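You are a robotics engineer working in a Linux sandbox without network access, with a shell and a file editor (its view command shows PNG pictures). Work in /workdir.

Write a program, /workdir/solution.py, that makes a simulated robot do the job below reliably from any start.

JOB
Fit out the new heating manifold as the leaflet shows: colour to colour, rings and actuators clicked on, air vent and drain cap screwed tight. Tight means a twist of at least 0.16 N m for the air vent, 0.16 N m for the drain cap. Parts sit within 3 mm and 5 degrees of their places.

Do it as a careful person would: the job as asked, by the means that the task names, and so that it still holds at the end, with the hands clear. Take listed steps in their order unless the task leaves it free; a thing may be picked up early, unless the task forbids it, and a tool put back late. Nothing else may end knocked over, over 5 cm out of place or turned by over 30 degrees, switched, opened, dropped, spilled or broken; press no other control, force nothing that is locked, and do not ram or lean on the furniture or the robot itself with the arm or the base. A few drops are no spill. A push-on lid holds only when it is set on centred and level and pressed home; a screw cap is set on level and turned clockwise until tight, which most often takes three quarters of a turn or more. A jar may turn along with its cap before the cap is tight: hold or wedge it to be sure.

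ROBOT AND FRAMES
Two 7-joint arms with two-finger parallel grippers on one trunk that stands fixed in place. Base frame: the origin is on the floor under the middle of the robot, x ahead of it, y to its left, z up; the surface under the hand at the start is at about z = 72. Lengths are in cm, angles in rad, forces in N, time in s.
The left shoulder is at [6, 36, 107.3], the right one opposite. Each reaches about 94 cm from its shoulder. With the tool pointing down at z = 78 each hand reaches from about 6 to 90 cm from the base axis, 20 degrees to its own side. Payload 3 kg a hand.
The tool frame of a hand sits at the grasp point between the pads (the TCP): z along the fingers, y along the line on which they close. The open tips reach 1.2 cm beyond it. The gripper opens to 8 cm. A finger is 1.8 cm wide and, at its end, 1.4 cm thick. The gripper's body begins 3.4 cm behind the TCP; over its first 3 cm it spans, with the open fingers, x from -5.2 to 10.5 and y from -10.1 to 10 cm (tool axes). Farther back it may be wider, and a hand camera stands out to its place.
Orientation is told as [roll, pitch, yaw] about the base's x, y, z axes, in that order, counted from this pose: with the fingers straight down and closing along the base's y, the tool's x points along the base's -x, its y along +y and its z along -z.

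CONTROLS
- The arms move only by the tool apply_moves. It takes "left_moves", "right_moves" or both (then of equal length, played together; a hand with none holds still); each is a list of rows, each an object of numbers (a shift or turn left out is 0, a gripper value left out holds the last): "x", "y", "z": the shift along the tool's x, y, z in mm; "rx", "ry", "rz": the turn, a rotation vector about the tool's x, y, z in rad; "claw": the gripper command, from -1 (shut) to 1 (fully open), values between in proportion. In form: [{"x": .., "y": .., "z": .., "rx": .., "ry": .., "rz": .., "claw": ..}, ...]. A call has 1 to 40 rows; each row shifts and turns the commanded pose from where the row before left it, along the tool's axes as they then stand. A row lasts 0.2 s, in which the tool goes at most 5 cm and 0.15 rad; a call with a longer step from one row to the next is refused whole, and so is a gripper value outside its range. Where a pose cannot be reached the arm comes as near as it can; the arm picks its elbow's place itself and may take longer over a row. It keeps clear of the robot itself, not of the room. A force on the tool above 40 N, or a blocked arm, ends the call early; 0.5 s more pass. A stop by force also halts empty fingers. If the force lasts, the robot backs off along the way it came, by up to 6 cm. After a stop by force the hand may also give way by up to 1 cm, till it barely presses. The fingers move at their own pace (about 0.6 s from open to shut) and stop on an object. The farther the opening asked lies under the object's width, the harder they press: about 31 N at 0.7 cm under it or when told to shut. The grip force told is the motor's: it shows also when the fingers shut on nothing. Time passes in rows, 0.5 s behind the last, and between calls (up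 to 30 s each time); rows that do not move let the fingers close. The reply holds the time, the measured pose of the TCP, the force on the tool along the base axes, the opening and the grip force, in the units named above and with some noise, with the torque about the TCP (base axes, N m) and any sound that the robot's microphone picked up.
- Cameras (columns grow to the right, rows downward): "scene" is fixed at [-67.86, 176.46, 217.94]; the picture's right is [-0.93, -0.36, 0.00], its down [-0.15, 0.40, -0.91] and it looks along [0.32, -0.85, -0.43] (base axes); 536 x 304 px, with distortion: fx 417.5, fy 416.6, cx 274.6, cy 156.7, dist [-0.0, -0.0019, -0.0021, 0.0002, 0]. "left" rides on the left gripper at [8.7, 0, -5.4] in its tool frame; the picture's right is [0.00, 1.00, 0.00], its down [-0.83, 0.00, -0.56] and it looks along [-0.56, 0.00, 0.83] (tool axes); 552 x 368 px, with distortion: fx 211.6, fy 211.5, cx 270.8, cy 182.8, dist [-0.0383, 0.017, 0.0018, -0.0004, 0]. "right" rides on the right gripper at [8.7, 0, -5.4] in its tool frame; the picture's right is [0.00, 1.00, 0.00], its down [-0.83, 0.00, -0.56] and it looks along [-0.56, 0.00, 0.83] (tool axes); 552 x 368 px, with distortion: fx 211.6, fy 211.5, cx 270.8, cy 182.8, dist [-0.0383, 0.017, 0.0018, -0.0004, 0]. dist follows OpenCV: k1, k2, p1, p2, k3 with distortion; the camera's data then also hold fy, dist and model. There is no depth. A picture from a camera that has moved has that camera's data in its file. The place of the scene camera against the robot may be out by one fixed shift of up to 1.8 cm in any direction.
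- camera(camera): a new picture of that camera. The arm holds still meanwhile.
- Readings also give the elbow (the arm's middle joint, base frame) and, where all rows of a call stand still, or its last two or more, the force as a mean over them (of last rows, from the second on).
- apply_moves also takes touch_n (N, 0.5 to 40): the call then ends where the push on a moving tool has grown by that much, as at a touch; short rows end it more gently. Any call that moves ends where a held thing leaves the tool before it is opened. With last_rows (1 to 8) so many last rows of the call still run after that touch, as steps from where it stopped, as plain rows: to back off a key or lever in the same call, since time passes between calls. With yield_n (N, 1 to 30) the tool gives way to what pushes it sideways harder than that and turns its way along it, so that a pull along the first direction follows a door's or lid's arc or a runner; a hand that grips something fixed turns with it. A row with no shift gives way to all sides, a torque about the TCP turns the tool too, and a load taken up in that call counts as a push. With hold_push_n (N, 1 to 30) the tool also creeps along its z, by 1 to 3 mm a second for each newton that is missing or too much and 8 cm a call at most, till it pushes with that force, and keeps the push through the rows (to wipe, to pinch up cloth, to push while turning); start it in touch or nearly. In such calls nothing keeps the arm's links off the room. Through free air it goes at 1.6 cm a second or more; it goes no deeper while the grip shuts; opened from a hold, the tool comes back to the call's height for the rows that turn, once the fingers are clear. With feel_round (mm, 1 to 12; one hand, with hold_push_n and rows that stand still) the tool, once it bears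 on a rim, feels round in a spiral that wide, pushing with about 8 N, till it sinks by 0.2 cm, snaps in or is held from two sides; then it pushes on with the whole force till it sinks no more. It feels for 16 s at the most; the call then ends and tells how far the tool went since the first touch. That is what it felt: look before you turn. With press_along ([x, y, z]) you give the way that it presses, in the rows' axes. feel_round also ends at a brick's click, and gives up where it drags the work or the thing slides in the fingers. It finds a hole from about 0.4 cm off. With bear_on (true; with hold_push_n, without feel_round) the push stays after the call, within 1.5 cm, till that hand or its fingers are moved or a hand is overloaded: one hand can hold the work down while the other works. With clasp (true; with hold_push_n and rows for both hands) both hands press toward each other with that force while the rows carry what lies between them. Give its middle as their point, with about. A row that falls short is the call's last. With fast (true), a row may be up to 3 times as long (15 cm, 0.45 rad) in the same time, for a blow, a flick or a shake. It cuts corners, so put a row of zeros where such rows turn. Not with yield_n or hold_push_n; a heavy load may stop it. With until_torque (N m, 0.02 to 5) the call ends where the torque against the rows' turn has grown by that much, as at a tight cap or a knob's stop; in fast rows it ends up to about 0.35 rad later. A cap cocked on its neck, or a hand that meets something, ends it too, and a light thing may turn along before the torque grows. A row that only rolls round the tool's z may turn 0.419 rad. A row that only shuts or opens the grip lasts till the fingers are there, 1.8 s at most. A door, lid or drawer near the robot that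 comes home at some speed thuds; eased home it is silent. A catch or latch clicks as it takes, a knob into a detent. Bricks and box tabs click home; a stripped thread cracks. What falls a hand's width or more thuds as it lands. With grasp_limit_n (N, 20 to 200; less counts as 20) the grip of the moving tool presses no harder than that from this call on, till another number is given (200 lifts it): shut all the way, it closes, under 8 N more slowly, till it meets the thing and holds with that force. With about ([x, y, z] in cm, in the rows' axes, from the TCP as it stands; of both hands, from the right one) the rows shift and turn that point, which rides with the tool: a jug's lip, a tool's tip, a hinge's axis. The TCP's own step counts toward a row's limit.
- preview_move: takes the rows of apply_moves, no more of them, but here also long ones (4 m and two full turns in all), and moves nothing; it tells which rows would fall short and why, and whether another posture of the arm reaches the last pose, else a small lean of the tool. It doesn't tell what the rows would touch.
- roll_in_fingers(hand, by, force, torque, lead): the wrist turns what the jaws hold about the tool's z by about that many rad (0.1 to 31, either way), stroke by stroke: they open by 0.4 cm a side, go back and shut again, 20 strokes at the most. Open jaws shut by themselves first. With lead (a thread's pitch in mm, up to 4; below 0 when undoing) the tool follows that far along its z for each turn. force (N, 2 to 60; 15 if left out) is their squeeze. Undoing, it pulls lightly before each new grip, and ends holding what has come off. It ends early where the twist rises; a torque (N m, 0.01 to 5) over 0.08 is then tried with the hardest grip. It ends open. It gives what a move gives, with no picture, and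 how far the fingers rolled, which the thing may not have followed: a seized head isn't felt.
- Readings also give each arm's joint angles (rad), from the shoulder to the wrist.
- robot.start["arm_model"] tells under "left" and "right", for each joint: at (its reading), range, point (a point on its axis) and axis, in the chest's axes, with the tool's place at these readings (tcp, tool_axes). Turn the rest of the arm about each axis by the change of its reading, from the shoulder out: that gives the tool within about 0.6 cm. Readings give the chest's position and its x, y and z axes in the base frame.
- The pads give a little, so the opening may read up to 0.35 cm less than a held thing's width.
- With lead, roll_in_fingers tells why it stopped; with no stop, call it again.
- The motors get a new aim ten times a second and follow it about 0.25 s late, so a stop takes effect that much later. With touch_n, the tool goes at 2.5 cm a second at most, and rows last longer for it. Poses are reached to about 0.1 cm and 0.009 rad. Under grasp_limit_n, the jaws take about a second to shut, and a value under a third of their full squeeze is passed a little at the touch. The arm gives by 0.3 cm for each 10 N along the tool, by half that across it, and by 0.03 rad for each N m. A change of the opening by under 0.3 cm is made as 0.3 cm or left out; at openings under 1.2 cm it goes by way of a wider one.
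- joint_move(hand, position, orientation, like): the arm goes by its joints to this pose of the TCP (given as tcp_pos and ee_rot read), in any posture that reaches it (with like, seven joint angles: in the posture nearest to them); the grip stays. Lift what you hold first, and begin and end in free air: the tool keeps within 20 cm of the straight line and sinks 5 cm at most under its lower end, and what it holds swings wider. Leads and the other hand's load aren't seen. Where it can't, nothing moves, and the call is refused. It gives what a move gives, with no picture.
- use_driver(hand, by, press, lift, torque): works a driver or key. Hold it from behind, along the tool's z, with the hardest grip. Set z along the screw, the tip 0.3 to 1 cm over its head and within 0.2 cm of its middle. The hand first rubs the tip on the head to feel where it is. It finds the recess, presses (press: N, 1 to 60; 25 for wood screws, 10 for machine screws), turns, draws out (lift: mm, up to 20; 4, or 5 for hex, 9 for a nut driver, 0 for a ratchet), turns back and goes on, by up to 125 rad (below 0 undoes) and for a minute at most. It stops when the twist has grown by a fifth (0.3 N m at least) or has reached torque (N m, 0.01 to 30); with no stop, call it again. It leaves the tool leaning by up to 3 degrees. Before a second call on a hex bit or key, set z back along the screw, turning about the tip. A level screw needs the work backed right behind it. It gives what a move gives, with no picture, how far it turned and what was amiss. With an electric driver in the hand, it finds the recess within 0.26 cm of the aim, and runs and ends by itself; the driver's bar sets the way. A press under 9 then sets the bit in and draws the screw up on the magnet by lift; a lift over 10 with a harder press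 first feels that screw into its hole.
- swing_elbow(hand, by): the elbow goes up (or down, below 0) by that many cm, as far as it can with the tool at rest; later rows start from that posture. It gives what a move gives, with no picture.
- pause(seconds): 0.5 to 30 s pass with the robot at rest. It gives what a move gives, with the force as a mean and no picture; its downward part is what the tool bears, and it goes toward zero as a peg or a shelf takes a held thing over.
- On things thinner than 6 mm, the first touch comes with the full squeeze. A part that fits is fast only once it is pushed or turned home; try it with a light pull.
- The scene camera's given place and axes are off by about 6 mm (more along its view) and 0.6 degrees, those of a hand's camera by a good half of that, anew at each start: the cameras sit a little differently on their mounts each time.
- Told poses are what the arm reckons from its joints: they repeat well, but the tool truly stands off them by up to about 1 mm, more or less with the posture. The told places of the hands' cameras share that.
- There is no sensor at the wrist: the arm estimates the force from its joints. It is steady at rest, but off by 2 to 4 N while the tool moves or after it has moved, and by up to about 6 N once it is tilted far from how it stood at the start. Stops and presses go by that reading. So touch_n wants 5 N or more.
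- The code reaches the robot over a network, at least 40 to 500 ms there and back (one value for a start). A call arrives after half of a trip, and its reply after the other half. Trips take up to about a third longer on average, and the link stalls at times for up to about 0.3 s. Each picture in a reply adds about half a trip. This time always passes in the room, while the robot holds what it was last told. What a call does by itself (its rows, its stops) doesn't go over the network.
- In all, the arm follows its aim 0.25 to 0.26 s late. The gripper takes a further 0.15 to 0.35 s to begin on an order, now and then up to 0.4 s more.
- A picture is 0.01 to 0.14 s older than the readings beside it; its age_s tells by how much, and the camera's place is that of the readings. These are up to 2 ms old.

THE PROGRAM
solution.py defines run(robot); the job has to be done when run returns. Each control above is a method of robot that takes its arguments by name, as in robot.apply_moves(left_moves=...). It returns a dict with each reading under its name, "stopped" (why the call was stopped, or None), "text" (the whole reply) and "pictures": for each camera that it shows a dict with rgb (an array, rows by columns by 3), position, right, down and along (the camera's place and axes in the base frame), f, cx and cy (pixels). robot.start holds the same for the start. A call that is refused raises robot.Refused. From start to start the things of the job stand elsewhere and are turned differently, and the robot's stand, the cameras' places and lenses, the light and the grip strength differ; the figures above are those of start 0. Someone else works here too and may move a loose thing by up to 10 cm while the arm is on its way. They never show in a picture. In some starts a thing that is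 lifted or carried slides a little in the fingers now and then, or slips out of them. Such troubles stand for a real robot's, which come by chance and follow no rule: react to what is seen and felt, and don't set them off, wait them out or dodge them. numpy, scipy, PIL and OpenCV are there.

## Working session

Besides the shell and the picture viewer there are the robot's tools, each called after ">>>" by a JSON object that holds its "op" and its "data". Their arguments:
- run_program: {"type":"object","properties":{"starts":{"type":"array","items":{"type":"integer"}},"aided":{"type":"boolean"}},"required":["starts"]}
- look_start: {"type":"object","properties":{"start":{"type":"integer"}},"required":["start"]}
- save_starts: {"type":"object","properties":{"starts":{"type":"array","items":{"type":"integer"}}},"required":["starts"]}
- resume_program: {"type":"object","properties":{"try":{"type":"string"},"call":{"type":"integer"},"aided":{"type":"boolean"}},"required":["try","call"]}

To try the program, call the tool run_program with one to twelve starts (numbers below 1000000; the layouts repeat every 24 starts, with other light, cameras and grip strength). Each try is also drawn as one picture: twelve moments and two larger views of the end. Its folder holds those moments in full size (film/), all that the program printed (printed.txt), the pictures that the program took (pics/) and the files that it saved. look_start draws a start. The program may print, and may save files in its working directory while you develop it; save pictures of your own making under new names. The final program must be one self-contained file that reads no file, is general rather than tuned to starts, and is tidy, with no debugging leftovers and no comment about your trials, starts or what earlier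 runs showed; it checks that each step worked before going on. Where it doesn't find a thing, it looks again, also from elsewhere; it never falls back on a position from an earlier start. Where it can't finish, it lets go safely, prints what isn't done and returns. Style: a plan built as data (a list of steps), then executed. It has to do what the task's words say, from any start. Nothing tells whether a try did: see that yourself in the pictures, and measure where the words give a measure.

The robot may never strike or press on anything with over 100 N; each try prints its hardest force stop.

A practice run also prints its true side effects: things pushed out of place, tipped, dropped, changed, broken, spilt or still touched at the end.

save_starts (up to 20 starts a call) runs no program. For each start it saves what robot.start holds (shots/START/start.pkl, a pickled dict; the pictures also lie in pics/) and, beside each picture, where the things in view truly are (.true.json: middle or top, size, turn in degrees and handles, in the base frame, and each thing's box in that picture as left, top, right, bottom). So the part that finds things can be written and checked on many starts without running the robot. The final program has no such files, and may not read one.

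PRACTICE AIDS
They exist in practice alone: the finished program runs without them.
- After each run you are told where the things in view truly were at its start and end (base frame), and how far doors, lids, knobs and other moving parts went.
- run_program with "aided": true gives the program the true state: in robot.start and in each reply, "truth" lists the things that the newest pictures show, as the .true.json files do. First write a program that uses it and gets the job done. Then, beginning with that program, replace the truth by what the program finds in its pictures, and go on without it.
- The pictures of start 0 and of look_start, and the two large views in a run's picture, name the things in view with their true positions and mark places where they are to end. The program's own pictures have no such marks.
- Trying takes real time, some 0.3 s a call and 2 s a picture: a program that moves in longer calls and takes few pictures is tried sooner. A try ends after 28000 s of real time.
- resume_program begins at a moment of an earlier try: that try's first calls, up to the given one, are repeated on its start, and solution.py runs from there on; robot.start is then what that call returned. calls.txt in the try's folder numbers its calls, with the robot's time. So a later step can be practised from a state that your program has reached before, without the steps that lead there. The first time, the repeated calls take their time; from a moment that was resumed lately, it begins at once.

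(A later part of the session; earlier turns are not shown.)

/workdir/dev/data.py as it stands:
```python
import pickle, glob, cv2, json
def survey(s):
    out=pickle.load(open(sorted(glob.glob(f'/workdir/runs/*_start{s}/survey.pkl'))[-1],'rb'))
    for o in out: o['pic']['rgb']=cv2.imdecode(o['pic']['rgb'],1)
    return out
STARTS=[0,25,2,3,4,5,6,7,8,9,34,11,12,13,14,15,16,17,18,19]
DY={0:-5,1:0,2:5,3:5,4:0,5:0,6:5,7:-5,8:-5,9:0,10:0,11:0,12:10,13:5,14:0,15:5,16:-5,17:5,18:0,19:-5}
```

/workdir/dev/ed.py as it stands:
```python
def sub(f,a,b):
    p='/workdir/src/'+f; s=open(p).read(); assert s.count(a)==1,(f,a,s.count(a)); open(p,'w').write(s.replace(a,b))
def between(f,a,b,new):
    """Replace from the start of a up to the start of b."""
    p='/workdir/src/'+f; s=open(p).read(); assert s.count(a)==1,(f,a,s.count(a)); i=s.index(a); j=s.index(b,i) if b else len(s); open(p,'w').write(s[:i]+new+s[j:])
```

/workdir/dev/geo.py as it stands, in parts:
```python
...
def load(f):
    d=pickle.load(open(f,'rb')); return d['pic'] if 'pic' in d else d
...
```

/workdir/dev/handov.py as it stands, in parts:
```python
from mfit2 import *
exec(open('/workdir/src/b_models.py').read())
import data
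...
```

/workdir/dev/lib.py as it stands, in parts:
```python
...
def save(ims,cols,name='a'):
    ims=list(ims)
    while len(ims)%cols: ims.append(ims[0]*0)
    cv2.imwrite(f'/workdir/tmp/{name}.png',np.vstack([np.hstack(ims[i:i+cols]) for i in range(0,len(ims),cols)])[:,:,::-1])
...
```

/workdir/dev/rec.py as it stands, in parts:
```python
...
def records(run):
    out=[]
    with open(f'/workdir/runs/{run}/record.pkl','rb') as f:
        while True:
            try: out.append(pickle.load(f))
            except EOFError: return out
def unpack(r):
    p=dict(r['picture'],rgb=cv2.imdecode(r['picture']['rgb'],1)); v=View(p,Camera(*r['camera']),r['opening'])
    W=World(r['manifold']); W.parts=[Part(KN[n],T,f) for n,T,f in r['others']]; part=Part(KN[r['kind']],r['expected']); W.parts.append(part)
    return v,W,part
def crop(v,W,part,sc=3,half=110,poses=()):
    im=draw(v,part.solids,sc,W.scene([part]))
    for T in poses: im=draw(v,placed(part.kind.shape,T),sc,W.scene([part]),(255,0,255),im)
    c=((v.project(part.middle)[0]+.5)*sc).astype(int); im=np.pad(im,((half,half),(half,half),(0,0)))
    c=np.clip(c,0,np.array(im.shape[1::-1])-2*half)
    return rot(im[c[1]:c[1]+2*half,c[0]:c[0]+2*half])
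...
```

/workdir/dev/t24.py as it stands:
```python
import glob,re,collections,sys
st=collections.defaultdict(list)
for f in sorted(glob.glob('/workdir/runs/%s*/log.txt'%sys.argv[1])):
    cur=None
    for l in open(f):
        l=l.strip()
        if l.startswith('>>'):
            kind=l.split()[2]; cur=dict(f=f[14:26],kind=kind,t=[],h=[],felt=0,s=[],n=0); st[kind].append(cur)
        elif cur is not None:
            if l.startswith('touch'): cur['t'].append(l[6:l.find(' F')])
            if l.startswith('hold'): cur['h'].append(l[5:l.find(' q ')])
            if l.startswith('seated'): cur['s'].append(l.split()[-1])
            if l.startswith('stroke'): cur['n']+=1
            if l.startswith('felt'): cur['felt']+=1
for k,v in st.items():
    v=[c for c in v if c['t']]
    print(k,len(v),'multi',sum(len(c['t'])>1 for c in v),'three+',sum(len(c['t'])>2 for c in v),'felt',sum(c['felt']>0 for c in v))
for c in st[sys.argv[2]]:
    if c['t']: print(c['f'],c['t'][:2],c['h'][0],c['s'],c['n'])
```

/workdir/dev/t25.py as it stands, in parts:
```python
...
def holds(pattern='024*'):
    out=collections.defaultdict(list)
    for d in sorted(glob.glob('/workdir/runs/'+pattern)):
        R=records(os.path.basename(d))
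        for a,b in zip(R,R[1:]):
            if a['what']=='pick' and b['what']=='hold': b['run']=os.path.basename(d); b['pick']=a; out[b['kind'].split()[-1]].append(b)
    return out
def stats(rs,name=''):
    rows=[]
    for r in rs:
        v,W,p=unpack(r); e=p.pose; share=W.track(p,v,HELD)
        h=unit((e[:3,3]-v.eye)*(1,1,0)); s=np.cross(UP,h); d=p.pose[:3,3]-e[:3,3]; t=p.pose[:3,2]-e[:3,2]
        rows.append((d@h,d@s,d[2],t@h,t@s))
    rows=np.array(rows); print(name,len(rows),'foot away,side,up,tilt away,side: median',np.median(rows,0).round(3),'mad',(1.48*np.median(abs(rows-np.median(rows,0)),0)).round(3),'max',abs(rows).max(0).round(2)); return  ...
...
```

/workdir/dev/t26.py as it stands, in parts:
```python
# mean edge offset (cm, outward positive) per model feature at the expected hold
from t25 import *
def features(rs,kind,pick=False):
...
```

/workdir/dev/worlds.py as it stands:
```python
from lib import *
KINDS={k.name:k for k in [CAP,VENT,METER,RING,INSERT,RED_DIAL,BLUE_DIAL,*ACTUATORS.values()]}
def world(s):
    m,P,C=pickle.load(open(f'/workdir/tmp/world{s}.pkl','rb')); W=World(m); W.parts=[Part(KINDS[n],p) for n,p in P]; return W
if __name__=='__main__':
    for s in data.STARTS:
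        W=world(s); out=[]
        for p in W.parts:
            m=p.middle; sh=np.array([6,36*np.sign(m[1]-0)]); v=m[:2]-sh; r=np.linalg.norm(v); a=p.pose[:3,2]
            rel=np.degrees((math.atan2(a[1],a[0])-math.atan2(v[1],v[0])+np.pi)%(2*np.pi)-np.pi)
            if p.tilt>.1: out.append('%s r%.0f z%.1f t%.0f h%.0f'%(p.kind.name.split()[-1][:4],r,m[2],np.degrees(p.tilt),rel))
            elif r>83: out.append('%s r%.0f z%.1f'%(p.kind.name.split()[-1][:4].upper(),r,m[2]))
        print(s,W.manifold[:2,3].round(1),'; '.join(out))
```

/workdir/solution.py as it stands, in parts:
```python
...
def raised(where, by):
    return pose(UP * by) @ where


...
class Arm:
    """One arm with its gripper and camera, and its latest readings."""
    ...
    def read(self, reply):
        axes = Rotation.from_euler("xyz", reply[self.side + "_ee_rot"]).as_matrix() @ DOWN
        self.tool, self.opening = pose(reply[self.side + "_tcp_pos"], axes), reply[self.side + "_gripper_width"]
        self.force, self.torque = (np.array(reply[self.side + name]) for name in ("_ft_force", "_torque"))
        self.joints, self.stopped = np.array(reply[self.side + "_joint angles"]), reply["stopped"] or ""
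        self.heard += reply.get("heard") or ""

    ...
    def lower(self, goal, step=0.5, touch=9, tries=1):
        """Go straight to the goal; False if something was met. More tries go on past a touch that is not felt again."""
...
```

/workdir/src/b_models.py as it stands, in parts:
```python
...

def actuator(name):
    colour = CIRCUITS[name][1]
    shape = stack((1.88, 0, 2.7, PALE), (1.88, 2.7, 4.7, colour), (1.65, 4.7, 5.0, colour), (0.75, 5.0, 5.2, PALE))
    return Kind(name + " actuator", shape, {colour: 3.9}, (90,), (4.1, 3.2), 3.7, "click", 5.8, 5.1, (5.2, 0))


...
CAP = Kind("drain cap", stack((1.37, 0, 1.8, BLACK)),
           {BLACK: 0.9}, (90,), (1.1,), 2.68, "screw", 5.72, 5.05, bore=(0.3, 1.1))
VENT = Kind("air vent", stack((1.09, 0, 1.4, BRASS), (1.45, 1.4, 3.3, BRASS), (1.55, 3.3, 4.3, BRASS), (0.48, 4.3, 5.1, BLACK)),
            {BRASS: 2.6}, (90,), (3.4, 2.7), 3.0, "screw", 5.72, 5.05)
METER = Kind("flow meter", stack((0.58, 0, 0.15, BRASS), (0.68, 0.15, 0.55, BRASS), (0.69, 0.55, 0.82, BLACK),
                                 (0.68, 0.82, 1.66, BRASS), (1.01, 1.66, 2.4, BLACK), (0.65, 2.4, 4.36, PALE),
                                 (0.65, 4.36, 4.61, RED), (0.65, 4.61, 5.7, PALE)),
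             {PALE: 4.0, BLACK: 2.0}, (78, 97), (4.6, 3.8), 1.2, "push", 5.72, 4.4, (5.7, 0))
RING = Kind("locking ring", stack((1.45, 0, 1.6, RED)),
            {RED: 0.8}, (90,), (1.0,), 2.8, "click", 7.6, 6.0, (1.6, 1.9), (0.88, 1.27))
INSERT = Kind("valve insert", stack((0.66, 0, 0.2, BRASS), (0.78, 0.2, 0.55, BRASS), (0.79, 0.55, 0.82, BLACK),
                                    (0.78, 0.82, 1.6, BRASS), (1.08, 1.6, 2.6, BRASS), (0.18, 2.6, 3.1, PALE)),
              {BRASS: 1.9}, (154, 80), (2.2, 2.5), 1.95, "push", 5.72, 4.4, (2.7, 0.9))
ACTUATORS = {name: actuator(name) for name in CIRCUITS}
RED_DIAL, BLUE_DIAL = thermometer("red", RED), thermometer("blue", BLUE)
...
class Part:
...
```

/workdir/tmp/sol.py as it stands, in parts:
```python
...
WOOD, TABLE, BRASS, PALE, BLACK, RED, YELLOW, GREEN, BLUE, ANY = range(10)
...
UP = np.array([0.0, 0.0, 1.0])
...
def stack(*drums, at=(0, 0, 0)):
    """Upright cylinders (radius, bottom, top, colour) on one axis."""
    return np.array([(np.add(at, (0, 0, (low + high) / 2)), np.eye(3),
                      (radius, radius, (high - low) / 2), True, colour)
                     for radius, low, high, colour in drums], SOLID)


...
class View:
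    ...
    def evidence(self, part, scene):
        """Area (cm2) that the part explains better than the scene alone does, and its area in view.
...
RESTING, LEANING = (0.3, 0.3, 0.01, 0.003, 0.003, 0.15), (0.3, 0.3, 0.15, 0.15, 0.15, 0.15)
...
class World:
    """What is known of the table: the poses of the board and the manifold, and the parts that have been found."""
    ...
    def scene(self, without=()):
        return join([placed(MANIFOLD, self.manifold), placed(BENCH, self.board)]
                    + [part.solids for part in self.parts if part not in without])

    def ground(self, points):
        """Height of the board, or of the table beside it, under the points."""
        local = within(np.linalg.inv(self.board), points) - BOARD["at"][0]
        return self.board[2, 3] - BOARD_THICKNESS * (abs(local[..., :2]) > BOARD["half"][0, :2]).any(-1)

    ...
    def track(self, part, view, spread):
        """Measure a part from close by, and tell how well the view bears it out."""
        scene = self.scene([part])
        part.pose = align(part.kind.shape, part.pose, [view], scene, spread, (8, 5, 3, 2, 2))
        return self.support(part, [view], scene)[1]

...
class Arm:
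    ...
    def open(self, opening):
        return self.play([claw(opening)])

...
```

```bash
cd /workdir/dev && export OMP_NUM_THREADS=1 && python3 - <<'E'
import json,glob
seen={}
for f in glob.glob('/workdir/shots/*/pics/*.true.json')+glob.glob('/workdir/shots/*/*.true.json'):
    d=json.load(open(f)); d=d if isinstance(d,list) else d.get('things',d)
    for t in d:
        if any(k in t['name'] for k in ('vent','cap','meter','insert','ring','actuator')): seen.setdefault(t['name'],set()).add(tuple(t.get('size',())))
for k,v in seen.items(): print(k,list(v)[:4])
from ed import *
sub('b_models.py','''(1.55, 3.3, 4.3, BRASS), (0.48, 4.3, 5.1, BLACK))''','''(1.55, 3.3, 4.42, BRASS), (0.48, 4.42, 5.2, BLACK))''')
from t26 import *
H=holds(); rs=[r for r in H['vent'] if r['expected'][2,2]>0.95]
stats([r for r in rs if r['expected'][2,3]>78]); features([r for r in rs if r['expected'][2,3]>78],VENT); print(); features(rs,VENT,True)
ims=[]
for r in [r for r in rs if r['expected'][2,3]>78][:6]:
    v,W,p=unpack(r); ims.append(crop(v,W,p,3,190))
save(ims,3)
E
```

```text
valve insert [(2.0, 2.4, 3.1)]
flow meter [(2.1, 2.1, 5.7)]
blue thermometer [(3.6, 3.6, 2.8)]
red thermometer [(3.6, 3.6, 2.8)]
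red actuator [(3.8, 3.8, 5.2)]
locking ring [(3.0, 2.8, 1.6)]
yellow actuator [(3.8, 3.8, 5.2)]
green actuator [(3.8, 3.8, 5.2)]
 14 foot away,side,up,tilt away,side: median [-0.087  0.01  -0.003  0.01   0.006] mad [0.06  0.032 0.028 0.01  0.006] max [0.18 0.07 0.1  0.03 0.02]
   rim 0.0 1.09 near 14 -0.085 +- 0.065
   rim 1.4 1.45 near 12 -0.063 +- 0.041
   rim 4.42 0.48 near 14 -0.017 +- 0.051
   rim 4.42 1.55 far 12 -0.004 +- 0.054
   rim 5.2 0.48 far 12 0.010 +- 0.039
   rim 5.2 0.48 near 5 0.023 +- 0.035
   side 0.0 1.09  10 0.001 +- 0.016
   side 0.5 1.09  5 -0.003 +- 0.008
   side 1.5 1.45  4 0.004 +- 0.002
   side 2.0 1.45  4 0.003 +- 0.002
   side 2.5 1.45  4 0.003 +- 0.007
   side 4.5 0.48  14 0.011 +- 0.008
   side 5.0 0.48  14 0.011 +- 0.003

   rim -0.0 1.09 near 14 0.012 +- 0.022
   rim 1.4 1.45 near 14 -0.031 +- 0.039
   rim 3.3 1.55 far 8 0.020 +- 0.064
   rim 4.42 0.48 near 14 0.047 +- 0.023
   rim 4.42 1.55 far 14 -0.034 +- 0.009
   rim 5.2 0.48 far 14 -0.015 +- 0.023
   side 0.0 1.09  12 -0.004 +- 0.019
   side 0.5 1.09  6 -0.009 +- 0.017
   side 1.5 1.45  14 -0.025 +- 0.016
   side 2.0 1.45  14 -0.022 +- 0.013
   side 2.5 1.45  14 -0.021 +- 0.010
   side 3.0 1.45  4 0.002 +- 0.032
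   side 3.5 1.55  14 -0.047 +- 0.020
   side 4.0 1.55  13 -0.022 +- 0.012
   side 4.5 0.48  14 -0.007 +- 0.008
   side 4.5 1.55  13 -0.030 +- 0.013
   side 5.0 0.48  14 -0.000 +- 0.011
```

View /workdir/tmp/a.png

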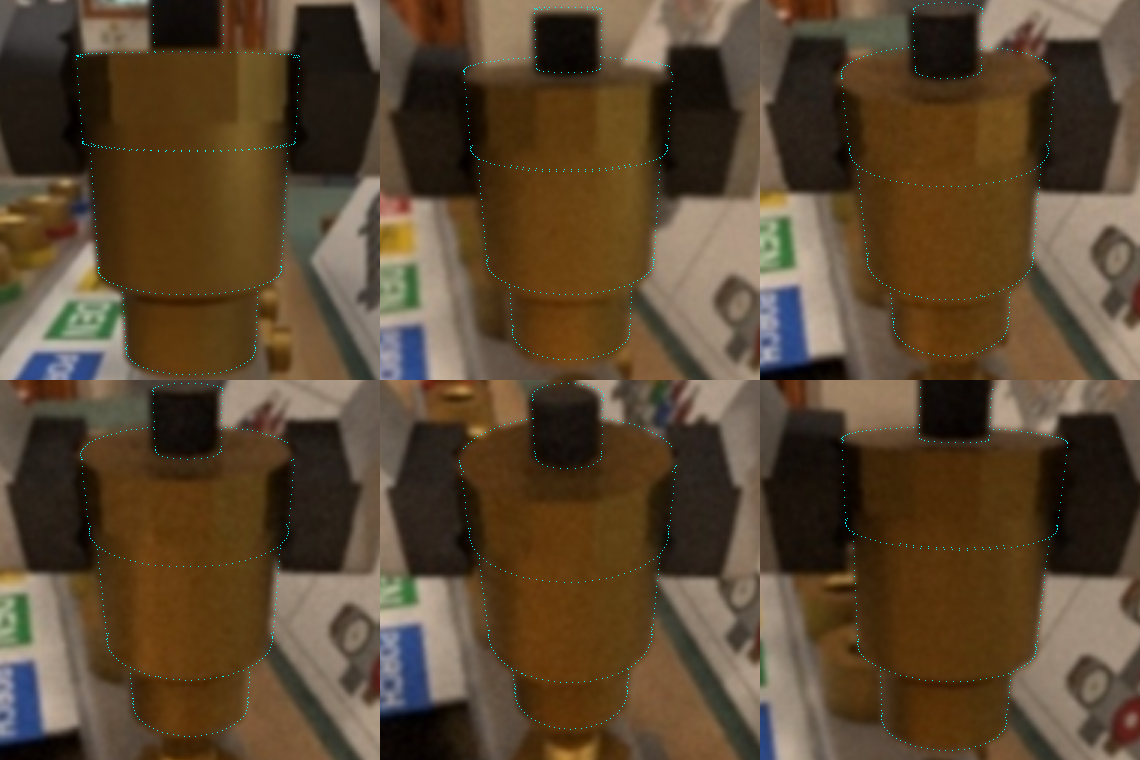

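```bash
cd /workdir/dev && export OMP_NUM_THREADS=1 && python3 - <<'E'
from ed import *
sub('b_models.py','''stack((1.09, 0, 1.4, BRASS), (1.45, 1.4, 3.3, BRASS), (1.55, 3.3, 4.42, BRASS), (0.48, 4.42, 5.2, BLACK))''','''stack((1.09, 0, 1.4, BRASS), (1.45, 1.4, 3.55, BRASS), (1.53, 3.55, 4.48, BRASS),
                              (0.49, 4.48, 5.27, BLACK))''')
from t26 import *
H=holds(); rs=[r for r in H['vent'] if r['expected'][2,2]>0.95]
rr=[r for r in rs if r['expected'][2,3]>78]
rows=stats(rr)
for r,row in zip(rr,rows): print(r['run'],row.round(2), r['pick']['expected'][2,2].round(1), r['opening'])
E
python3 t24.py 024 vent | cut -c1-220
```

```text
 14 foot away,side,up,tilt away,side: median [-0.018  0.003 -0.067  0.007  0.008] mad [0.037 0.036 0.039 0.009 0.007] max [0.1  0.07 0.16 0.02 0.02]
024_start36 [-0.05 -0.   -0.04  0.    0.01] 1.0 3.01
024_start37 [-0.04  0.04 -0.13  0.02 -0.  ] 1.0 3.0
024_start38 [-0.1   0.04 -0.06  0.01  0.  ] 1.0 3.01
024_start38 [ 0.01  0.07 -0.03 -0.   -0.01] 1.0 2.99
024_start38 [-0.04 -0.02 -0.08  0.02  0.01] 1.0 2.99
024_start39 [-0.01 -0.03 -0.03  0.01  0.01] 1.0 3.02
024_start40 [ 0.01  0.02 -0.05  0.01  0.  ] 1.0 3.0
024_start41 [-0.02  0.01 -0.16  0.01  0.01] 1.0 2.99
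024_start42 [-0.04 -0.   -0.04  0.    0.01] 1.0 2.99
024_start43 [ 0.01 -0.04 -0.09  0.    0.01] 1.0 2.99
024_start48 [ 0.01  0.03 -0.09  0.01 -0.  ] 1.0 2.97
024_start49 [-0.02  0.05 -0.07 -0.    0.01] 1.0 3.04
024_start54 [-0.1  -0.01 -0.07  0.01  0.02] 1.0 3.04
024_start57 [ 0.01 -0.01 -0.03 -0.    0.01] 1.0 2.99
cap 12 multi 0 three+ 0 felt 0
vent 14 multi 8 three+ 6 felt 3
meter 44 multi 0 three+ 0 felt 0
ring 44 multi 0 three+ 0 felt 0
insert 44 multi 4 three+ 2 felt 0
actuator 36 multi 0 three+ 0 felt 0
thermometer 17 multi 0 three+ 0 felt 0
024_start36/ ['5.78 [0.   0.04]', '5.78 [0.   0.04]'] 0.31 shift [-0.03 -0.11  0.2 ] tilt [ 0.   -0.04] ['0.1'] 11
024_start37/ ['5.63 [-0.06  0.03]'] 0.56 shift [-0.13 -0.2   0.04] tilt [0.01 0.02] ['0.05'] 11
024_start38/ ['5.92 [-0.05 -0.02]', '5.72 [ 0.01 -0.05]'] 0.57 shift [-0.14 -0.15  0.13] tilt [0.01 0.01] [] 0
024_start38/ ['5.95 [ 0.   -0.07]', '5.93 [-0.01 -0.05]'] 0.54 shift [-0.13 -0.11  0.17] tilt [0.01 0.01] [] 0
024_start38/ ['5.66 [-0.04 -0.02]'] 0.55 shift [-0.08 -0.09  0.14] tilt [0.   0.02] ['0.1'] 12
024_start39/ ['5.83 [-0.01 -0.02]', '5.74 [-0.04 -0.06]'] 0.66 shift [-0.09 -0.19  0.13] tilt [0.   0.02] ['0.09'] 15
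024_start40/ ['5.67 [0.02 0.02]'] 0.5 shift [-0.03 -0.06  0.15] tilt [-0.01  0.01] ['0.08'] 11
024_start41/ ['5.79 [ 0.   -0.06]', '5.62 [-0.03 -0.05]'] 0.66 shift [-0.12 -0.18  0.02] tilt [-0.01  0.02] ['0.06'] 11
024_start42/ ['5.91 [-0.01 -0.06]', '5.72 [-0.02 -0.09]'] 0.53 shift [-0.1  -0.18  0.14] tilt [0.01 0.02] [] 0
024_start43/ ['5.64 [-0.03 -0.01]'] 0.42 shift [ 0.01 -0.07  0.1 ] tilt [-0.01  0.01] ['0.06'] 12
024_start48/ ['5.7 [-0.03 -0.03]'] 0.46 shift [-0.02 -0.08  0.11] tilt [0.   0.01] ['0.08'] 11
024_start49/ ['5.71 [-0.04 -0.04]'] 0.57 shift [-0.15 -0.15  0.11] tilt [0.   0.01] ['0.11'] 12
024_start54/ ['5.88 [ 0.04 -0.01]', '5.66 [0.   0.01]'] 0.63 shift [-0.16 -0.24  0.09] tilt [-0.02  0.02] ['0.05'] 11
024_start57/ ['5.92 [ 0.   -0.05]', '5.81 [-0.01  0.  ]'] 0.62 shift [-0.1  -0.16  0.17] tilt [0.   0.01] ['0.08'] 13
```

```bash
cd /workdir && awk '/>> air vent/{f=1} f' runs/024_start42/log.txt | cut -c1-200 | head -24; sed -n 100,135p runs/024_start42/calls.txt | tr '\n' ';'
```

```text
   >> air vent right [ 82.77 -29.66  74.37] set down [ 71.84 -29.18  74.37] 11.3 lean 0.26 0.26 calls 110
   pick 0.9 0.66 shift [-0.08  0.33  0.  ] tilt [0.   0.04 0.  ] q [-0.05  1.08  0.22  1.08 -0.24  1.01 -1.2 ]
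   grip 5.3 of 5.1 off [-0.02  0.02 -0.02] F [-0.1  0.   0.4]
   hold 0.89 shift [0.01 0.05 0.06] tilt [ 0.01 -0.07] q [-0.16  0.76  0.27  1.83 -0.34  0.6  -1.35]
   down [-0.03  0.03  0.1 ]  F [0.2 0.  2.8]
   >> air vent right [ 69.28 -29.41  74.37] set down [ 67.29 -16.45  72.89] 7.33 lean 37.5 52.5 calls 125
   pick 0.79 0.56 shift [-0.28  0.34  0.  ] tilt [ 0.04 -0.18  0.  ] q [ 0.06  0.62  0.06  2.26  0.1  -0.4  -0.1 ]
   grip 3.03 of 3.0 off [-0.02  0.05 -0.04] F [0.7 0.9 0.1]
   hold 0.87 shift [-0.12  0.04  0.1 ] tilt [0.01 0.  ] q [ 1.35  1.12 -0.96  2.   -0.34  0.26 -1.27]
   down [ 0.04 -0.03  0.19] , as far along as the tool got F [ 1.4 -2.5 -1.6]
   >> air vent right [ 67.32 -16.48  75.44] fit [ 82.73 -13.98  77.94] 1.42 lean 15.0 15.0 calls 139
   twisted right [ 0.77  0.5  -1.09  1.9   0.52  1.06 -0.53]
   untwisted [-0.2   0.26  0.    1.92  0.01  0.96 -0.21] 
   pick 0.92 0.61 shift [ 0.25 -0.03  0.  ] tilt [0. 0. 0.] q [ 0.    0.64  0.29  2.   -0.01  0.33 -0.71]
   grip 2.99 of 3.0 off [-0.04 -0.02  0.06] F [ 1.7 -0.8  1.4]
   hold 0.53 shift [-0.1  -0.18  0.14] tilt [0.01 0.02] q [ 0.02  1.08  0.36  1.08 -0.1   0.9  -1.07]
   outline 0.71 [-0.04  0.04  0.  ]
   touch 5.91 [-0.01 -0.06] F [ 0.4  0.6 -1. ] 
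   touch 5.72 [-0.02 -0.09] F [0.5 0.7 0.6] 
   hold 0.55 shift [-0.04 -0.1   0.01] tilt [0.01 0.  ] q [ 0.01  1.08  0.37  1.08 -0.09  0.89 -1.08]
   outline 0.71 [-0.02 -0.02  0.  ]
   touch 5.79 [-0.03 -0.08] F [-2.  -2.5  0.2] 
   touch 5.79 [-0.03 -0.08] F [-0.9 -2.1  0.1] 
   hold 0.48 shift [-0.01 -0.1  -0.1 ] tilt [0.   0.01] q [ 0.01  1.08  0.37  1.1  -0.09  0.87 -1.08]
100 239.9 s apply_moves;101 240.9 s apply_moves;102 242.0 s apply_moves;103 243.0 s apply_moves;104 244.1 s apply_moves;105 245.5 s apply_moves;106 246.8 s apply_moves;107 248.1 s apply_moves;108 249.1 s apply_moves;109 251.4 s apply_moves;110 251.7 s camera;111 255.7 s preview_move;112 256.1 s preview_move;113 259.9 s apply_moves;114 260.2 s camera;115 262.2 s apply_moves;116 263.3 s apply_moves;117 264.4 s apply_moves;118 267.8 s apply_moves;119 268.9 s apply_moves;120 270.9 s apply_moves;121 274.5 s apply_moves;122 274.9 s camera;123 276.6 s apply_moves;124 278.6 s apply_moves;125 280.1 s apply_moves;126 284.8 s preview_move;127 285.2 s preview_move;128 291.2 s apply_moves;129 291.6 s camera;130 293.7 s apply_moves;131 294.7 s apply_moves;132 295.8 s apply_moves;133 299.6 s apply_moves;134 301.1 s apply_moves;135 307.0 s apply_moves;
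```

```bash
cd /workdir && awk '/>> air vent/{f=1} f' runs/024_start42/log.txt | cut -c1-200 | sed -n 24,36p; sed -n 140,185p runs/024_start42/calls.txt | tr '\n' ';'
```

```text
   hold 0.48 shift [-0.01 -0.1  -0.1 ] tilt [0.   0.01] q [ 0.01  1.08  0.37  1.1  -0.09  0.87 -1.08]
   outline 0.36 [-0.22  1.36  0.  ]
   hold 0.56 shift [ 0.   -0.07 -0.04] tilt [0.01 0.03] q [ 0.02  1.08  0.37  1.09 -0.09  0.88 -1.07]
   outline 0.35 [0.04 0.95 0.  ]
   !! air vent something stands over its seat [ 82.94 -13.4   83.72] calls 174
   short [ 69.54 -29.31  78.78] [ 70.06 -28.74  83.49] [-0.21  0.58  0.31  2.06  0.12  0.23 -0.72]
   short [ 69.44 -29.21  78.78] [ 70.25 -29.01  84.26] [-0.35  0.6   0.44  2.02  0.07  0.35 -0.97]
   short [ 69.58 -29.45  78.78] [ 70.08 -28.8   83.48] [-0.16  0.58  0.26  2.05  0.09  0.24 -0.64]
   short [ 69.31 -29.18  78.78] [ 70.18 -28.83  83.46] [-0.34  0.63  0.44  1.97  0.01  0.44 -1.05]
   short [ 69.18 -29.21  78.78] [ 70.25 -28.93  83.47] [-0.42  0.69  0.52  1.86 -0.1   0.65 -1.43]
   short [ 69.54 -29.58  78.78] [ 70.14 -28.84  83.41] [-0.12  0.59  0.22  1.97 -0.06  0.44 -0.59]
   short [ 69.08 -29.31  78.78] [ 70.35 -28.95  83.42] [-0.31  0.68  0.43  1.81 -0.21  0.74 -1.4 ]
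   short [ 69.44 -29.68  78.78] [ 70.17 -28.85  83.39] [-0.01  0.6   0.12  1.88 -0.14  0.61 -0.34]
140 319.9 s apply_moves;141 322.8 s joint_move;142 323.1 s preview_move;143 323.5 s preview_move;144 328.1 s apply_moves;145 328.4 s camera;146 330.3 s apply_moves;147 331.3 s apply_moves;148 333.9 s apply_moves;149 335.6 s apply_moves;150 339.2 s apply_moves;151 340.5 s apply_moves;152 340.9 s camera;153 342.7 s apply_moves;154 343.7 s apply_moves;155 345.5 s apply_moves;156 347.4 s apply_moves;157 349.7 s apply_moves;158 350.9 s apply_moves;159 351.3 s camera;160 353.0 s apply_moves;161 354.1 s apply_moves;162 355.1 s apply_moves;163 357.1 s apply_moves;164 358.9 s apply_moves;165 361.2 s apply_moves;166 362.2 s apply_moves;167 363.3 s apply_moves;168 364.3 s apply_moves;169 365.7 s apply_moves;170 366.0 s camera;171 368.1 s apply_moves;172 368.5 s camera;173 370.6 s apply_moves;174 372.1 s apply_moves;175 376.6 s apply_moves;176 379.5 s apply_moves;177 382.4 s apply_moves;178 385.6 s apply_moves;179 388.8 s apply_moves;180 392.6 s apply_moves;181 396.4 s apply_moves;182 400.5 s apply_moves;183 404.9 s apply_moves;184 409.5 s apply_moves;185 412.2 s apply_moves;
```

```bash
cd /workdir && cat dev/build.sh && bash dev/build.sh && cat >> solution.py <<'E'


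def run(robot):
    arm = Arm.__new__(Arm); arm.robot, arm.side, arm.heard = robot, "right", ""; arm.read(robot.start)
    print(arm.tool[:3, 3].round(2), arm.force)
    for _ in range(4):
        ok = arm.lower(raised(arm.tool, 1.0), 0.2, 6)
        print(ok, arm.tool[:3, 3].round(2), arm.force, arm.torque, arm.stopped[:120])
    ok = arm.lower(raised(arm.tool, -4), 0.2, 6, tries=3)
    print(ok, arm.tool[:3, 3].round(2), arm.force, arm.stopped[:120])
E
```

```text
# dev build keeps the DEV lines; "final" strips them
cd /workdir
if [ "$1" = final ]; then cat src/[a-z]_*.py | grep -v '# DEV$' | python3 -c "import sys,re; print(re.sub(r'\n{4,}','\n\n\n',sys.stdin.read()),end='')" > solution.py; else cat src/[a-z]_*.py > solution.py; fi
python3 -c "import ast;ast.parse(open('/workdir/solution.py').read())" && wc -l solution.py
1695 solution.py
```

>>> {"op": "resume_program", "data": {"try": "024_start42", "call": 163}}

```text
start 42: the program ran to its end; ended at 365 s after 5 calls; force stops 0; side effects: hm vent is still touched; picture: runs/025_start42/film.png
truly, at the start (base frame, cm): valve insert middle [78.6, 30.2, 74.4], turned 90.0 degrees; flow meter middle [63.9, 2.8, 75.7], turned -103.0 degrees; valve insert middle [71.4, 23.0, 74.4], turned -90.0 degrees; flow meter middle [71.4, -23.0, 75.7], turned -90.0 degrees; valve insert middle [75.6, 23.2, 74.4], turned 170.0 degrees; flow meter middle [76.6, -22.0, 75.7], turned 22.0 degrees; valve insert middle [87.3, 23.8, 74.4], turned 53.0 degrees; flow meter middle [82.9, -23.7, 75.7], turned -129.0 degrees; blue thermometer middle [62.0, 38.4, 74.3], turned -12.0 degrees; red thermometer middle [77.7, 45.1, 73.4], turned -173.0 degrees; red actuator middle [77.4, -32.6, 74.8],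 turned 41.0 degrees; locking ring middle [64.6, 29.8, 73.7], turned -90.0 degrees; yellow actuator middle [62.9, -3.3, 74.8], turned -143.0 degrees; locking ring middle [72.1, 31.2, 73.7], turned -55.0 degrees; green actuator middle [84.1, -35.6, 74.8], turned -2.0 degrees; locking ring middle [80.9, 23.1, 73.7], turned 94.0 degrees
truly, at the end (base frame, cm): valve insert middle [78.6, 30.2, 74.4], turned 90.0 degrees; flow meter middle [63.9, 2.8, 75.7], turned -103.0 degrees; valve insert middle [71.4, 23.0, 74.4], turned -90.0 degrees; flow meter middle [71.4, -23.0, 75.7], turned -90.0 degrees; valve insert middle [75.6, 23.2, 74.4], turned 171.0 degrees; flow meter middle [76.6, -22.0, 75.7], turned 22.0 degrees; valve insert middle [87.3, 23.8, 74.4], turned 53.0 degrees; flow meter middle [82.9, -23.7, 75.7], turned -129.0 degrees; blue thermometer middle [62.0, 38.4, 74.3], turned -12.0 degrees; red thermometer middle [77.7, 45.1, 73.4], turned -173.0 degrees; red actuator middle [77.4, -32.3, 74.8], turned 82.0 degrees; locking ring middle [64.6, 29.8, 73.7], turned -90.0 degrees; yellow actuator middle [62.7, -3.0, 74.8], turned 133.0 degrees; locking ring middle [72.1, 31.2, 73.7], turned -55.0 degrees; green actuator middle [84.3, -35.4, 74.8], turned 41.0 degrees; locking ring middle [80.9, 23.1, 73.7], turned 94.0 degrees
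[ 82.74 -13.92  82.42] [-2.  -2.5  0.2]
False [ 82.74 -13.92  82.42] [-1.1 -2.7 -0.8] [0.03 0.11 0.2 ] stopped in row 4 (right hand): the force on the tool changed by as much as was asked; the commanded pose now lies on the
False [ 82.74 -13.92  82.42] [-1.  -2.9 -1.3] [0.04 0.1  0.21] stopped in row 4 (right hand): the force on the tool changed by as much as was asked; the commanded pose now lies on the
False [ 82.74 -13.91  82.42] [-1.2 -2.9 -2.1] [0.04 0.11 0.19] stopped in row 4 (right hand): the force on the tool changed by as much as was asked; the commanded pose now lies on the
False [ 82.74 -13.91  82.42] [-1.2 -3.1 -1.8] [0.03 0.1  0.2 ] stopped in row 4 (right hand): the force on the tool changed by as much as was asked; the commanded pose now lies on the
False [ 82.74 -13.91  82.42] [-1.4 -3.1 -1.6] stopped in row 4 (right hand): the force on the tool changed by as much as was asked; the commanded pose now lies on the
```

```bash
cd /workdir/dev && export OMP_NUM_THREADS=1 && grep ">>" ../runs/024_start41/log.txt | head -9 | cut -c1-140; python3 - <<'E'
from rec import *
R=records('024_start41')
for i,r in enumerate(R[:28]):
    v,W,p=unpack(r)
    out=[]
    for q in W.parts:
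        if 'actuator' in q.kind.name and q is not p:
            g,a=v.evidence(q,W.scene([q]))
            if a>3:
                b=q.middle; s=W.track(q,v,RESTING); out.append(f"{q.kind.name[:3]} {g/a:.2f} d={np.linalg.norm(b-v.eye):.0f} {(q.middle-b)[:2].round(2)}")
    print(i,r['what'],r['kind'],r['side'],out)
E
grep -h -A1 ">> .* actuator.* 74\.7[0-9]\] " ../runs/024*/log.txt | grep -v "^--" | cut -c1-62 | paste - - | head -50
```

```text
   >> drain cap right [ 72.72 -26.56  73.8 ] fit [74.82 -8.94 77.95] 0.68 lean 0.26 0.26 calls 30
   >> air vent right [ 69.62 -31.6   74.38] set down [68.32 12.62 74.38] 12.88 lean 15.0 45.0 calls 142
   >> air vent right [66.32 11.16 74.38] set down [66.32  4.55 72.9 ] 6.94 lean 37.5 52.5 calls 155
   >> air vent right [66.34  4.58 75.45] fit [82.79 -8.92 77.95] 3.02 lean 22.5 22.5 calls 168
   >> flow meter left [ 61.19 -30.35  75.75] fit [82.82 11.95 77.3 ] 3.28 lean 30.0 30.0 calls 253
   >> flow meter right [ 82.52 -19.18  75.75] fit [82.8   6.87 77.31] 3.1 lean 30.0 30.0 calls 282
   >> flow meter right [ 74.91 -18.87  75.75] fit [82.75  1.96 77.29] 1.92 lean 22.5 22.5 calls 310
   >> flow meter right [ 67.5  -26.96  75.75] fit [82.71 -3.05 77.28] 1.56 lean 15.0 15.0 calls 345
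   >> flow meter right [ 67.52 -26.97  75.75] fit [82.72 -3.08 77.3 ] 1.56 lean 15.0 15.0 calls 381
0 pick drain cap right ['red 0.90 d=14 [-0.04  0.03]', 'gre 0.83 d=21 [0.03 0.  ]', 'blu 0.61 d=22 [0.09 0.06]', 'yel 0.86 d=17 [-0.05  0.05]']
1 hold drain cap right ['yel 0.35 d=23 [-0.04 -0.19]']
2 seated drain cap right ['gre 0.65 d=33 [0.32 0.03]', 'blu 0.61 d=26 [0.36 0.03]']
3 pick air vent right ['red 0.67 d=19 [0.34 0.19]', 'gre 0.54 d=26 [0.27 0.15]', 'blu 0.30 d=26 [-0.39 -0.25]', 'yel 0.73 d=16 [ 0.27 -0.01]']
4 hold air vent right []
5 pick air vent right []
6 hold air vent right ['yel 0.05 d=31 [ 0.14 -0.43]']
7 pick air vent right []
8 hold air vent right []
9 seated air vent right []
10 pick flow meter left ['red 0.32 d=25 [-0.09 -0.4 ]', 'gre 0.72 d=32 [0.07 0.03]', 'blu 0.58 d=29 [ 0.21 -0.02]', 'yel 0.81 d=9 [ 0.33 -0.13]']
11 hold flow meter left ['red 0.44 d=55 [-0.34 -0.18]', 'blu 0.27 d=46 [ 0.14 -0.04]']
12 seated flow meter left ['red -0.71 d=55 [0.23 0.09]', 'gre 0.44 d=54 [-0.   -0.03]', 'blu 0.29 d=46 [ 0.12 -0.01]']
13 pick flow meter right ['blu 0.75 d=11 [0.41 0.13]']
14 hold flow meter right []
15 seated flow meter right []
16 pick flow meter right ['blu 0.66 d=16 [0.37 0.14]']
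17 hold flow meter right []
18 seated flow meter right []
19 pick flow meter right ['red -0.90 d=18 [ 0.33 -0.09]', 'gre 0.70 d=26 [0.25 0.09]', 'blu 0.49 d=27 [0.26 0.12]', 'yel 0.69 d=14 [ 0.22 -0.05]']
20 pick flow meter right ['gre 0.76 d=26 [0.14 0.  ]', 'blu 0.54 d=27 [0.25 0.09]', 'yel 0.84 d=14 [-0.03  0.06]']
21 hold flow meter right []
22 seated flow meter right []
23 seated flow meter right []
24 pick locking ring left ['blu 0.53 d=63 [-0.11 -0.1 ]']
25 hold locking ring left ['gre 0.59 d=54 [-0.17 -0.01]', 'blu 0.56 d=46 [-0.08 -0.01]']
26 seated locking ring left ['gre 0.64 d=54 [-0.13 -0.02]', 'blu 0.57 d=46 [-0.13 -0.03]']
27 pick locking ring left []
   >> yellow actuator right [ 62.52 -27.27  74.78] fit [74.81 	   pick 0.86 0.9 shift [0.02 0.06 0.  ] tilt [-0.01  0.    0. 
   >> green actuator right [ 83.75 -26.02  74.78] set down [69	   pick 0.91 0.86 shift [-0.01 -0.01  0.  ] tilt [0.   0.01 0.
   >> green actuator left [67.29 -6.56 74.78] fit [74.79  6.94	   pick 0.93 0.82 shift [0.06 0.12 0.  ] tilt [-0.01  0.01  0.
   >> red actuator right [ 79.35 -33.96  74.78] set down [ 69.	   pick 0.89 0.87 shift [0.19 0.13 0.  ] tilt [0.01 0.01 0.  ]
   >> red actuator left [ 67.35 -11.57  74.78] fit [74.78 11.9	   pick 0.85 0.92 shift [-0.16  0.02  0.  ] tilt [ 0.   -0.01 
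   >> yellow actuator left [ 63.23 -26.81  74.78] fit [74.76  	   pick 0.95 0.79 shift [-0.09  0.33  0.  ] tilt [0. 0. 0.] q 
   >> green actuator right [ 84.16 -27.37  74.78] fit [74.71  	   pick 0.86 0.87 shift [-0.03  0.22  0.  ] tilt [0. 0. 0.] q 
   >> red actuator right [ 77.25 -37.24  74.79] set down [ 69.	   pick 0.86 0.84 shift [-0.02 -0.15  0.  ] tilt [-0.01  0.   
   >> red actuator left [ 67.44 -16.45  74.79] fit [74.75  7.2	   pick 0.91 0.9 shift [-0.07 -0.21  0.  ] tilt [ 0.   -0.01  
   >> yellow actuator right [ 64.97 -32.92  74.79] fit [74.68 	   pick 0.92 0.89 shift [-0.07  0.04  0.  ] tilt [-0.01  0.01 
   >> yellow actuator right [ 61.26 -33.23  74.78] fit [74.85 	   pick 0.9 0.89 shift [0.41 0.01 0.  ] tilt [0. 0. 0.] q [ 0.
   >> yellow actuator right [ 61.67 -33.23  74.78] fit [74.85 	   pick 0.92 0.89 shift [-0.01  0.    0.  ] tilt [0. 0. 0.] q 
   >> blue actuator right [ 71.09 -29.83  74.78] fit [74.82 -3	   pick 0.95 0.91 shift [ 0.25 -0.19  0.  ] tilt [0.01 0.   0.
   >> red actuator right [ 78.12 -38.33  74.78] set down [68.5	   pick 0.9 0.89 shift [0.16 0.33 0.  ] tilt [ 0.   -0.01  0. 
   >> red actuator left [66.32  1.   74.78] fit [74.86  2.03 7	   pick 0.91 0.89 shift [-0.19  0.24  0.  ] tilt [0.   0.01 0.
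   >> yellow actuator right [ 65.88 -36.83  74.78] set down [ 	   pick 0.64 0.77 shift [0.3  0.37 0.  ] tilt [0. 0. 0.] q [ 0
   >> yellow actuator right [ 66.19 -36.46  74.78] set down [ 	   pick 0.6 0.75 shift [ 0.01 -0.02  0.  ] tilt [0. 0. 0.] q [
   >> green actuator right [ 84.97 -38.4   74.78] set down [68	   pick 0.89 0.89 shift [0.35 0.02 0.  ] tilt [0.01 0.   0.  ]
   >> green actuator left [ 66.33 -10.51  74.78] fit [74.86 -8	   pick 0.96 0.81 shift [-0.03  0.01  0.  ] tilt [0.   0.01 0.
   >> blue actuator right [ 71.87 -43.67  74.78] fit [ 74.87 -	   pick 0.95 0.93 shift [-0.23 -0.25  0.  ] tilt [-0.01 -0.01 
   >> yellow actuator right [ 64.49 -37.08  74.78] set down [ 	   pick 0.86 0.85 shift [-0.03  0.02  0.01] tilt [0. 0. 0.] q 
   >> yellow actuator right [ 61.69 -16.97  74.78] fit [74.75 	   pick 0.92 0.88 shift [-0.03  0.06  0.  ] tilt [0. 0. 0.] q 
   >> blue actuator right [ 70.79 -35.36  74.78] fit [74.7  -8	   pick 0.97 0.89 shift [0.01 0.04 0.  ] tilt [0. 0. 0.] q [ 0
   >> red actuator right [ 78.02 -33.6   74.78] set down [ 69.	   pick 0.91 0.9 shift [0.02 0.03 0.  ] tilt [ 0.01 -0.01  0. 
   >> red actuator left [ 67.3  -11.51  74.78] fit [74.9  11.9	   pick 0.89 0.88 shift [0.11 0.03 0.  ] tilt [0. 0. 0.] q [ 0
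   >> yellow actuator right [ 61.38 -24.21  74.78] fit [74.84 	   twisted left [-1.14  0.47  1.06  1.91 -0.47  1.04  0.12]
   >> red actuator right [ 79.27 -37.5   74.78] set down [ 69.	   pick 0.8 0.85 shift [0.42 0.01 0.  ] tilt [0.01 0.   0.  ] 
   >> red actuator right [ 79.69 -37.49  74.78] set down [ 69.	   pick 0.81 0.83 shift [ 0.   -0.02  0.  ] tilt [0. 0. 0.] q 
   >> red actuator left [ 67.34 -16.57  74.78] fit [74.79  6.8	   pick 0.88 0.91 shift [0.05 0.12 0.  ] tilt [0.   0.01 0.  ]
   >> yellow actuator right [ 64.46 -34.82  74.78] set down [ 	   twisted left [-1.03  0.4   0.92  1.9  -0.37  1.02  0.05]
   >> green actuator right [ 80.64 -25.73  75.5 ] set down [ 7	   pick 0.36 0.95 shift [ 0.   -0.06  0.  ] tilt [0. 0. 0.] q 
   >> green actuator right [ 70.24 -29.55  74.78] set down [ 7	   pick 0.86 0.86 shift [0.   0.07 0.  ] tilt [0.   0.01 0.  ]
```

```bash
cd /workdir/dev && export OMP_NUM_THREADS=1 && cat t5.py; awk '/>> drain cap/{f=1} f' ../runs/024_start41/log.txt | cut -c1-170 | head -24; python3 - <<'E'
from lib import *
import os
for s in [0,25,2,3,4,5,6,7,8,9,34,11,12,13,14,15,16,17,18,19]:
    d=pickle.load(open(f'/workdir/tmp/world{s}.pkl','rb'))
    if s==0: print(type(d), [type(x) for x in d] if isinstance(d,(list,tuple)) else '')
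    M,parts=d[0],d[1]; W=World(M); out=[]
    for p in parts:
        n,T=p[0],p[1]
        if abs(T[2,2])<0.1:
            k={k.name:k for k in [CAP,VENT,METER,RING,INSERT,*ACTUATORS.values(),RED_DIAL,BLUE_DIAL]}[n]; m=Part(k,T).middle; r=np.cross(T[:3,2],UP)
            for sg in (1,-1):
                t=np.arange(0,4,.05); off=W.ground(m+sg*t[:,None]*r)<72.5
                if off.any(): out.append(f"{n} {m[:2].round(1)} {t[off.argmax()]:.2f} dir {(sg*r[:2]).round(1)}")
    print(s,out)
E
```

```text
from worlds import *
PORTS=[y for y,_ in CIRCUITS.values()]
PLAN=[(CAP,RETURN,STUD),(VENT,SUPPLY,STUD)]+[(k,x,y) for k,x in ((METER,SUPPLY),(RING,SUPPLY),(INSERT,RETURN)) for y in PORTS]+[(ACTUATORS[n],RETURN,y) for n,(y,_) in CIRCUITS.items()]+[(RED_DIAL,SUPPLY,WELL),(BLUE_DIAL,RETURN,WELL)]
def lean(T): return np.degrees(np.arccos(np.clip(-T[2,2],-1,1)))
def sim(s,verbose):
    W=world(s); n=0; t0=time.time(); notes=[]
    for kind,x,y in PLAN:
        seat=pose(W.point(x,y,kind.seat))
        for k in range(6):
            P=Planner(W); t=P.next_transfer([p for p in W.parts if p.kind is kind and not p.fitted],seat)
            if t is None: notes.append('NONE '+kind.name); break
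            G=t.grips.tools[0]; n+=1
            line='%s %s %s c%.1f pick l%.0f sp%.1f place l%.0f sp%.1f roll %.1f w%.1f z%.1f'%(t.part.kind.name,t.side[0],'SEAT' if (t.way=='fit') else 'to %s t%.0f'%(t.target[:2,3].round(),np.degrees(Part(kind,t.target).tilt)),t.cost,lean(t.pick),posture(t.side,t.pick)[1],lean(t.place),posture(t.side,t.place)[1],posture(t.side,t.place)[2],t.grips.width,G[2,3])
            if verbose: print('  ',line)
            elif ((t.way=='fit') and t.cost>5) or t.part.kind is not kind or Part(kind,t.target).tilt>.1 or t.cost>10: notes.append(line)
            t.part.pose=t.target; t.part.fitted=(t.way=='fit')
            if (t.way=='fit'): break
        else: notes.append('LOOP '+kind.name)
    print(s,'transfers',n,'%.0fs'%(time.time()-t0)); [print('    ',x) for x in notes]; sys.stdout.flush()
if __name__=='__main__':
    v=sys.argv[1]=='v'
    for s in map(int,sys.argv[1+v:]): sim(s,v)
   >> drain cap right [ 72.72 -26.56  73.8 ] fit [74.82 -8.94 77.95] 0.68 lean 0.26 0.26 calls 30
   pick 0.75 0.93 shift [-0.06  0.01  0.  ] tilt [0. 0. 0.] q [ 0.01  0.74  0.14  1.69 -0.14  0.72 -0.7 ]
   bore 0.83 1.0262175 0.032558568
   grip 2.73 of 2.68 off [ 0.02 -0.01 -0.01] F [-0.7  0.   0.8]
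   hold 0.92 shift [-0.03 -0.01  0.  ] tilt [0. 0.] q [ 0.11  0.96  0.37  1.33 -0.38  0.92 -1.53]
   outline 0.75 [-0.05 -0.02  0.  ]
   touch 5.5 [ 0.01 -0.01] F [-0.7 -0.6  0.1] 
   stroke 0 -0.06 T 0.0 open 0.02 twist -0.02 F [-0.2  0.2 -0.7] [-0.2  0.7 -0.6] False 
   stroke 1 -0.12 T 0.01 open 0.11 twist -0.1 F [ 0.4  0.3 -3.3] [-0.1  0.6 -1.1] False 
   stroke 2 -0.27 T 0.06 open -0.01 twist 0.07 F [-2.4 -1.   0.4] [-0.4  0.8 -0.6] False 
   stroke 3 -0.23 T -0.07 open 0.18 twist -0.25 F [-0.1  1.3 -2.7] [-0.4  0.1  0. ] False 
   stroke 4 -0.31 T -0.01 open 0.0 twist -0.01 F [-0.3  0.7 -1.8] [-0.6  0.2 -1.5] False 
   stroke 5 -0.33 T 0.13 open -0.05 twist 0.18 F [-1.1 -3.7 -0.6] [-0.2 -0.3 -0.5] False 
   stroke 6 -0.44 T 0.06 open 0.03 twist 0.03 F [-4.2 -2.1 -0.8] [-0.5 -0.2 -0.9] False 
   stroke 7 -0.54 T 0.07 open -0.03 twist 0.1 F [-1.8 -3.1 -1.1] [-1.3 -0.7 -1.4] False 
   stroke 8 -0.55 T 0.21 open -0.02 twist 0.23 F [ 0.5  0.6 -1.7] [ 0.3  0.7 -1.9] False 
   stroke 9 -0.55 T 0.32 open 0.07 twist 0.25 F [-0.9 -0.1 -1.3] [-0.3  0.6 -1.7] False 
   stroke 10 -0.54 T 0.06 open -0.06 twist 0.12 F [ 1.3  0.5 -1.5] [ 0.3  0.8 -1.5] False 
   stroke 11 -0.58 T 0.18 open 0.01 twist 0.17 F [-1.6 -0.4 -1.1] [-1.5  0.2 -1. ] False 
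   stroke 12 -0.56 T -0.09 open -0.05 twist -0.04 F [-1.1  0.1 -0.6] [-0.8  0.2 -0.6] True 
   stroke 13 -0.58 T 0.21 open 0.01 twist 0.2 F [-0.5 -0.8 -0.8] [-0.8 -0.1 -0.9] False 
   stroke 14 -0.55 T 0.21 open -0.02 twist 0.23 F [ 0.2 -1.8 -0.9] [ 0.  -1.2 -0.9] False 
   outline 0.73 [0.07 0.05 0.  ]
   seated 0.79 proud -0.04
<class 'tuple'> [<class 'numpy.ndarray'>, <class 'list'>, <class 'dict'>]
0 []
25 ['yellow actuator [64.  -8.7] 3.70 dir [-1.   0.3]']
2 ['yellow actuator [ 62.  -11.7] 1.70 dir [-0.9  0.5]', 'green actuator [ 85.  -34.7] 0.00 dir [-0.1  1. ]', 'green actuator [ 85.  -34.7] 0.00 dir [ 0.1 -1. ]']
3 ['blue actuator [ 69.6 -33.2] 2.35 dir [-0.8 -0.6]', 'yellow actuator [ 62.  -28.4] 1.60 dir [-1.  0.]']
4 ['red actuator [ 77.7 -39.7] 0.00 dir [-0. -1.]', 'red actuator [ 77.7 -39.7] 0.00 dir [0. 1.]']
5 []
6 ['red actuator [ 77.7 -33.4] 1.65 dir [ 0.7 -0.7]', 'yellow actuator [ 61.2 -24.6] 1.55 dir [-0.4 -0.9]']
7 ['yellow actuator [ 62.7 -34.6] 2.75 dir [-0.8  0.6]']
8 []
9 ['red thermometer [75.7 42.2] 0.00 dir [1.  0.1]', 'red thermometer [75.7 42.2] 0.00 dir [-1.  -0.1]']
34 ['yellow actuator [ 61.1 -31.6] 0.60 dir [-0.8 -0.5]']
11 ['blue actuator [ 70.6 -39.3] 0.30 dir [-0.1 -1. ]']
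12 ['green actuator [ 83.9 -26.4] 3.45 dir [ 0.3 -0.9]', 'yellow actuator [ 62.2 -27.4] 1.70 dir [-1.  -0.2]']
13 ['red actuator [ 79.3 -33.8] 1.40 dir [-0.9 -0.5]']
14 ['blue actuator [ 79.1 -44.3] 0.00 dir [0.6 0.8]', 'blue actuator [ 79.1 -44.3] 0.00 dir [-0.6 -0.8]']
15 ['yellow actuator [ 61.2 -33.2] 0.80 dir [-1.  -0.3]', 'red thermometer [78.2 46.5] 0.00 dir [1.  0.1]', 'red thermometer [78.2 46.5] 0.00 dir [-1.  -0.1]']
16 []
17 ['green actuator [ 84.6 -32.8] 3.90 dir [-0.9 -0.5]', 'red actuator [ 75.4 -34.2] 1.35 dir [-0.9 -0.3]', 'yellow actuator [ 61.6 -23.3] 1.15 dir [-1.   0.3]']
18 ['yellow actuator [63.  -3.3] 3.60 dir [-0.7  0.7]']
19 ['blue actuator [ 71.9 -43.7] 1.80 dir [-0.8 -0.6]']
```

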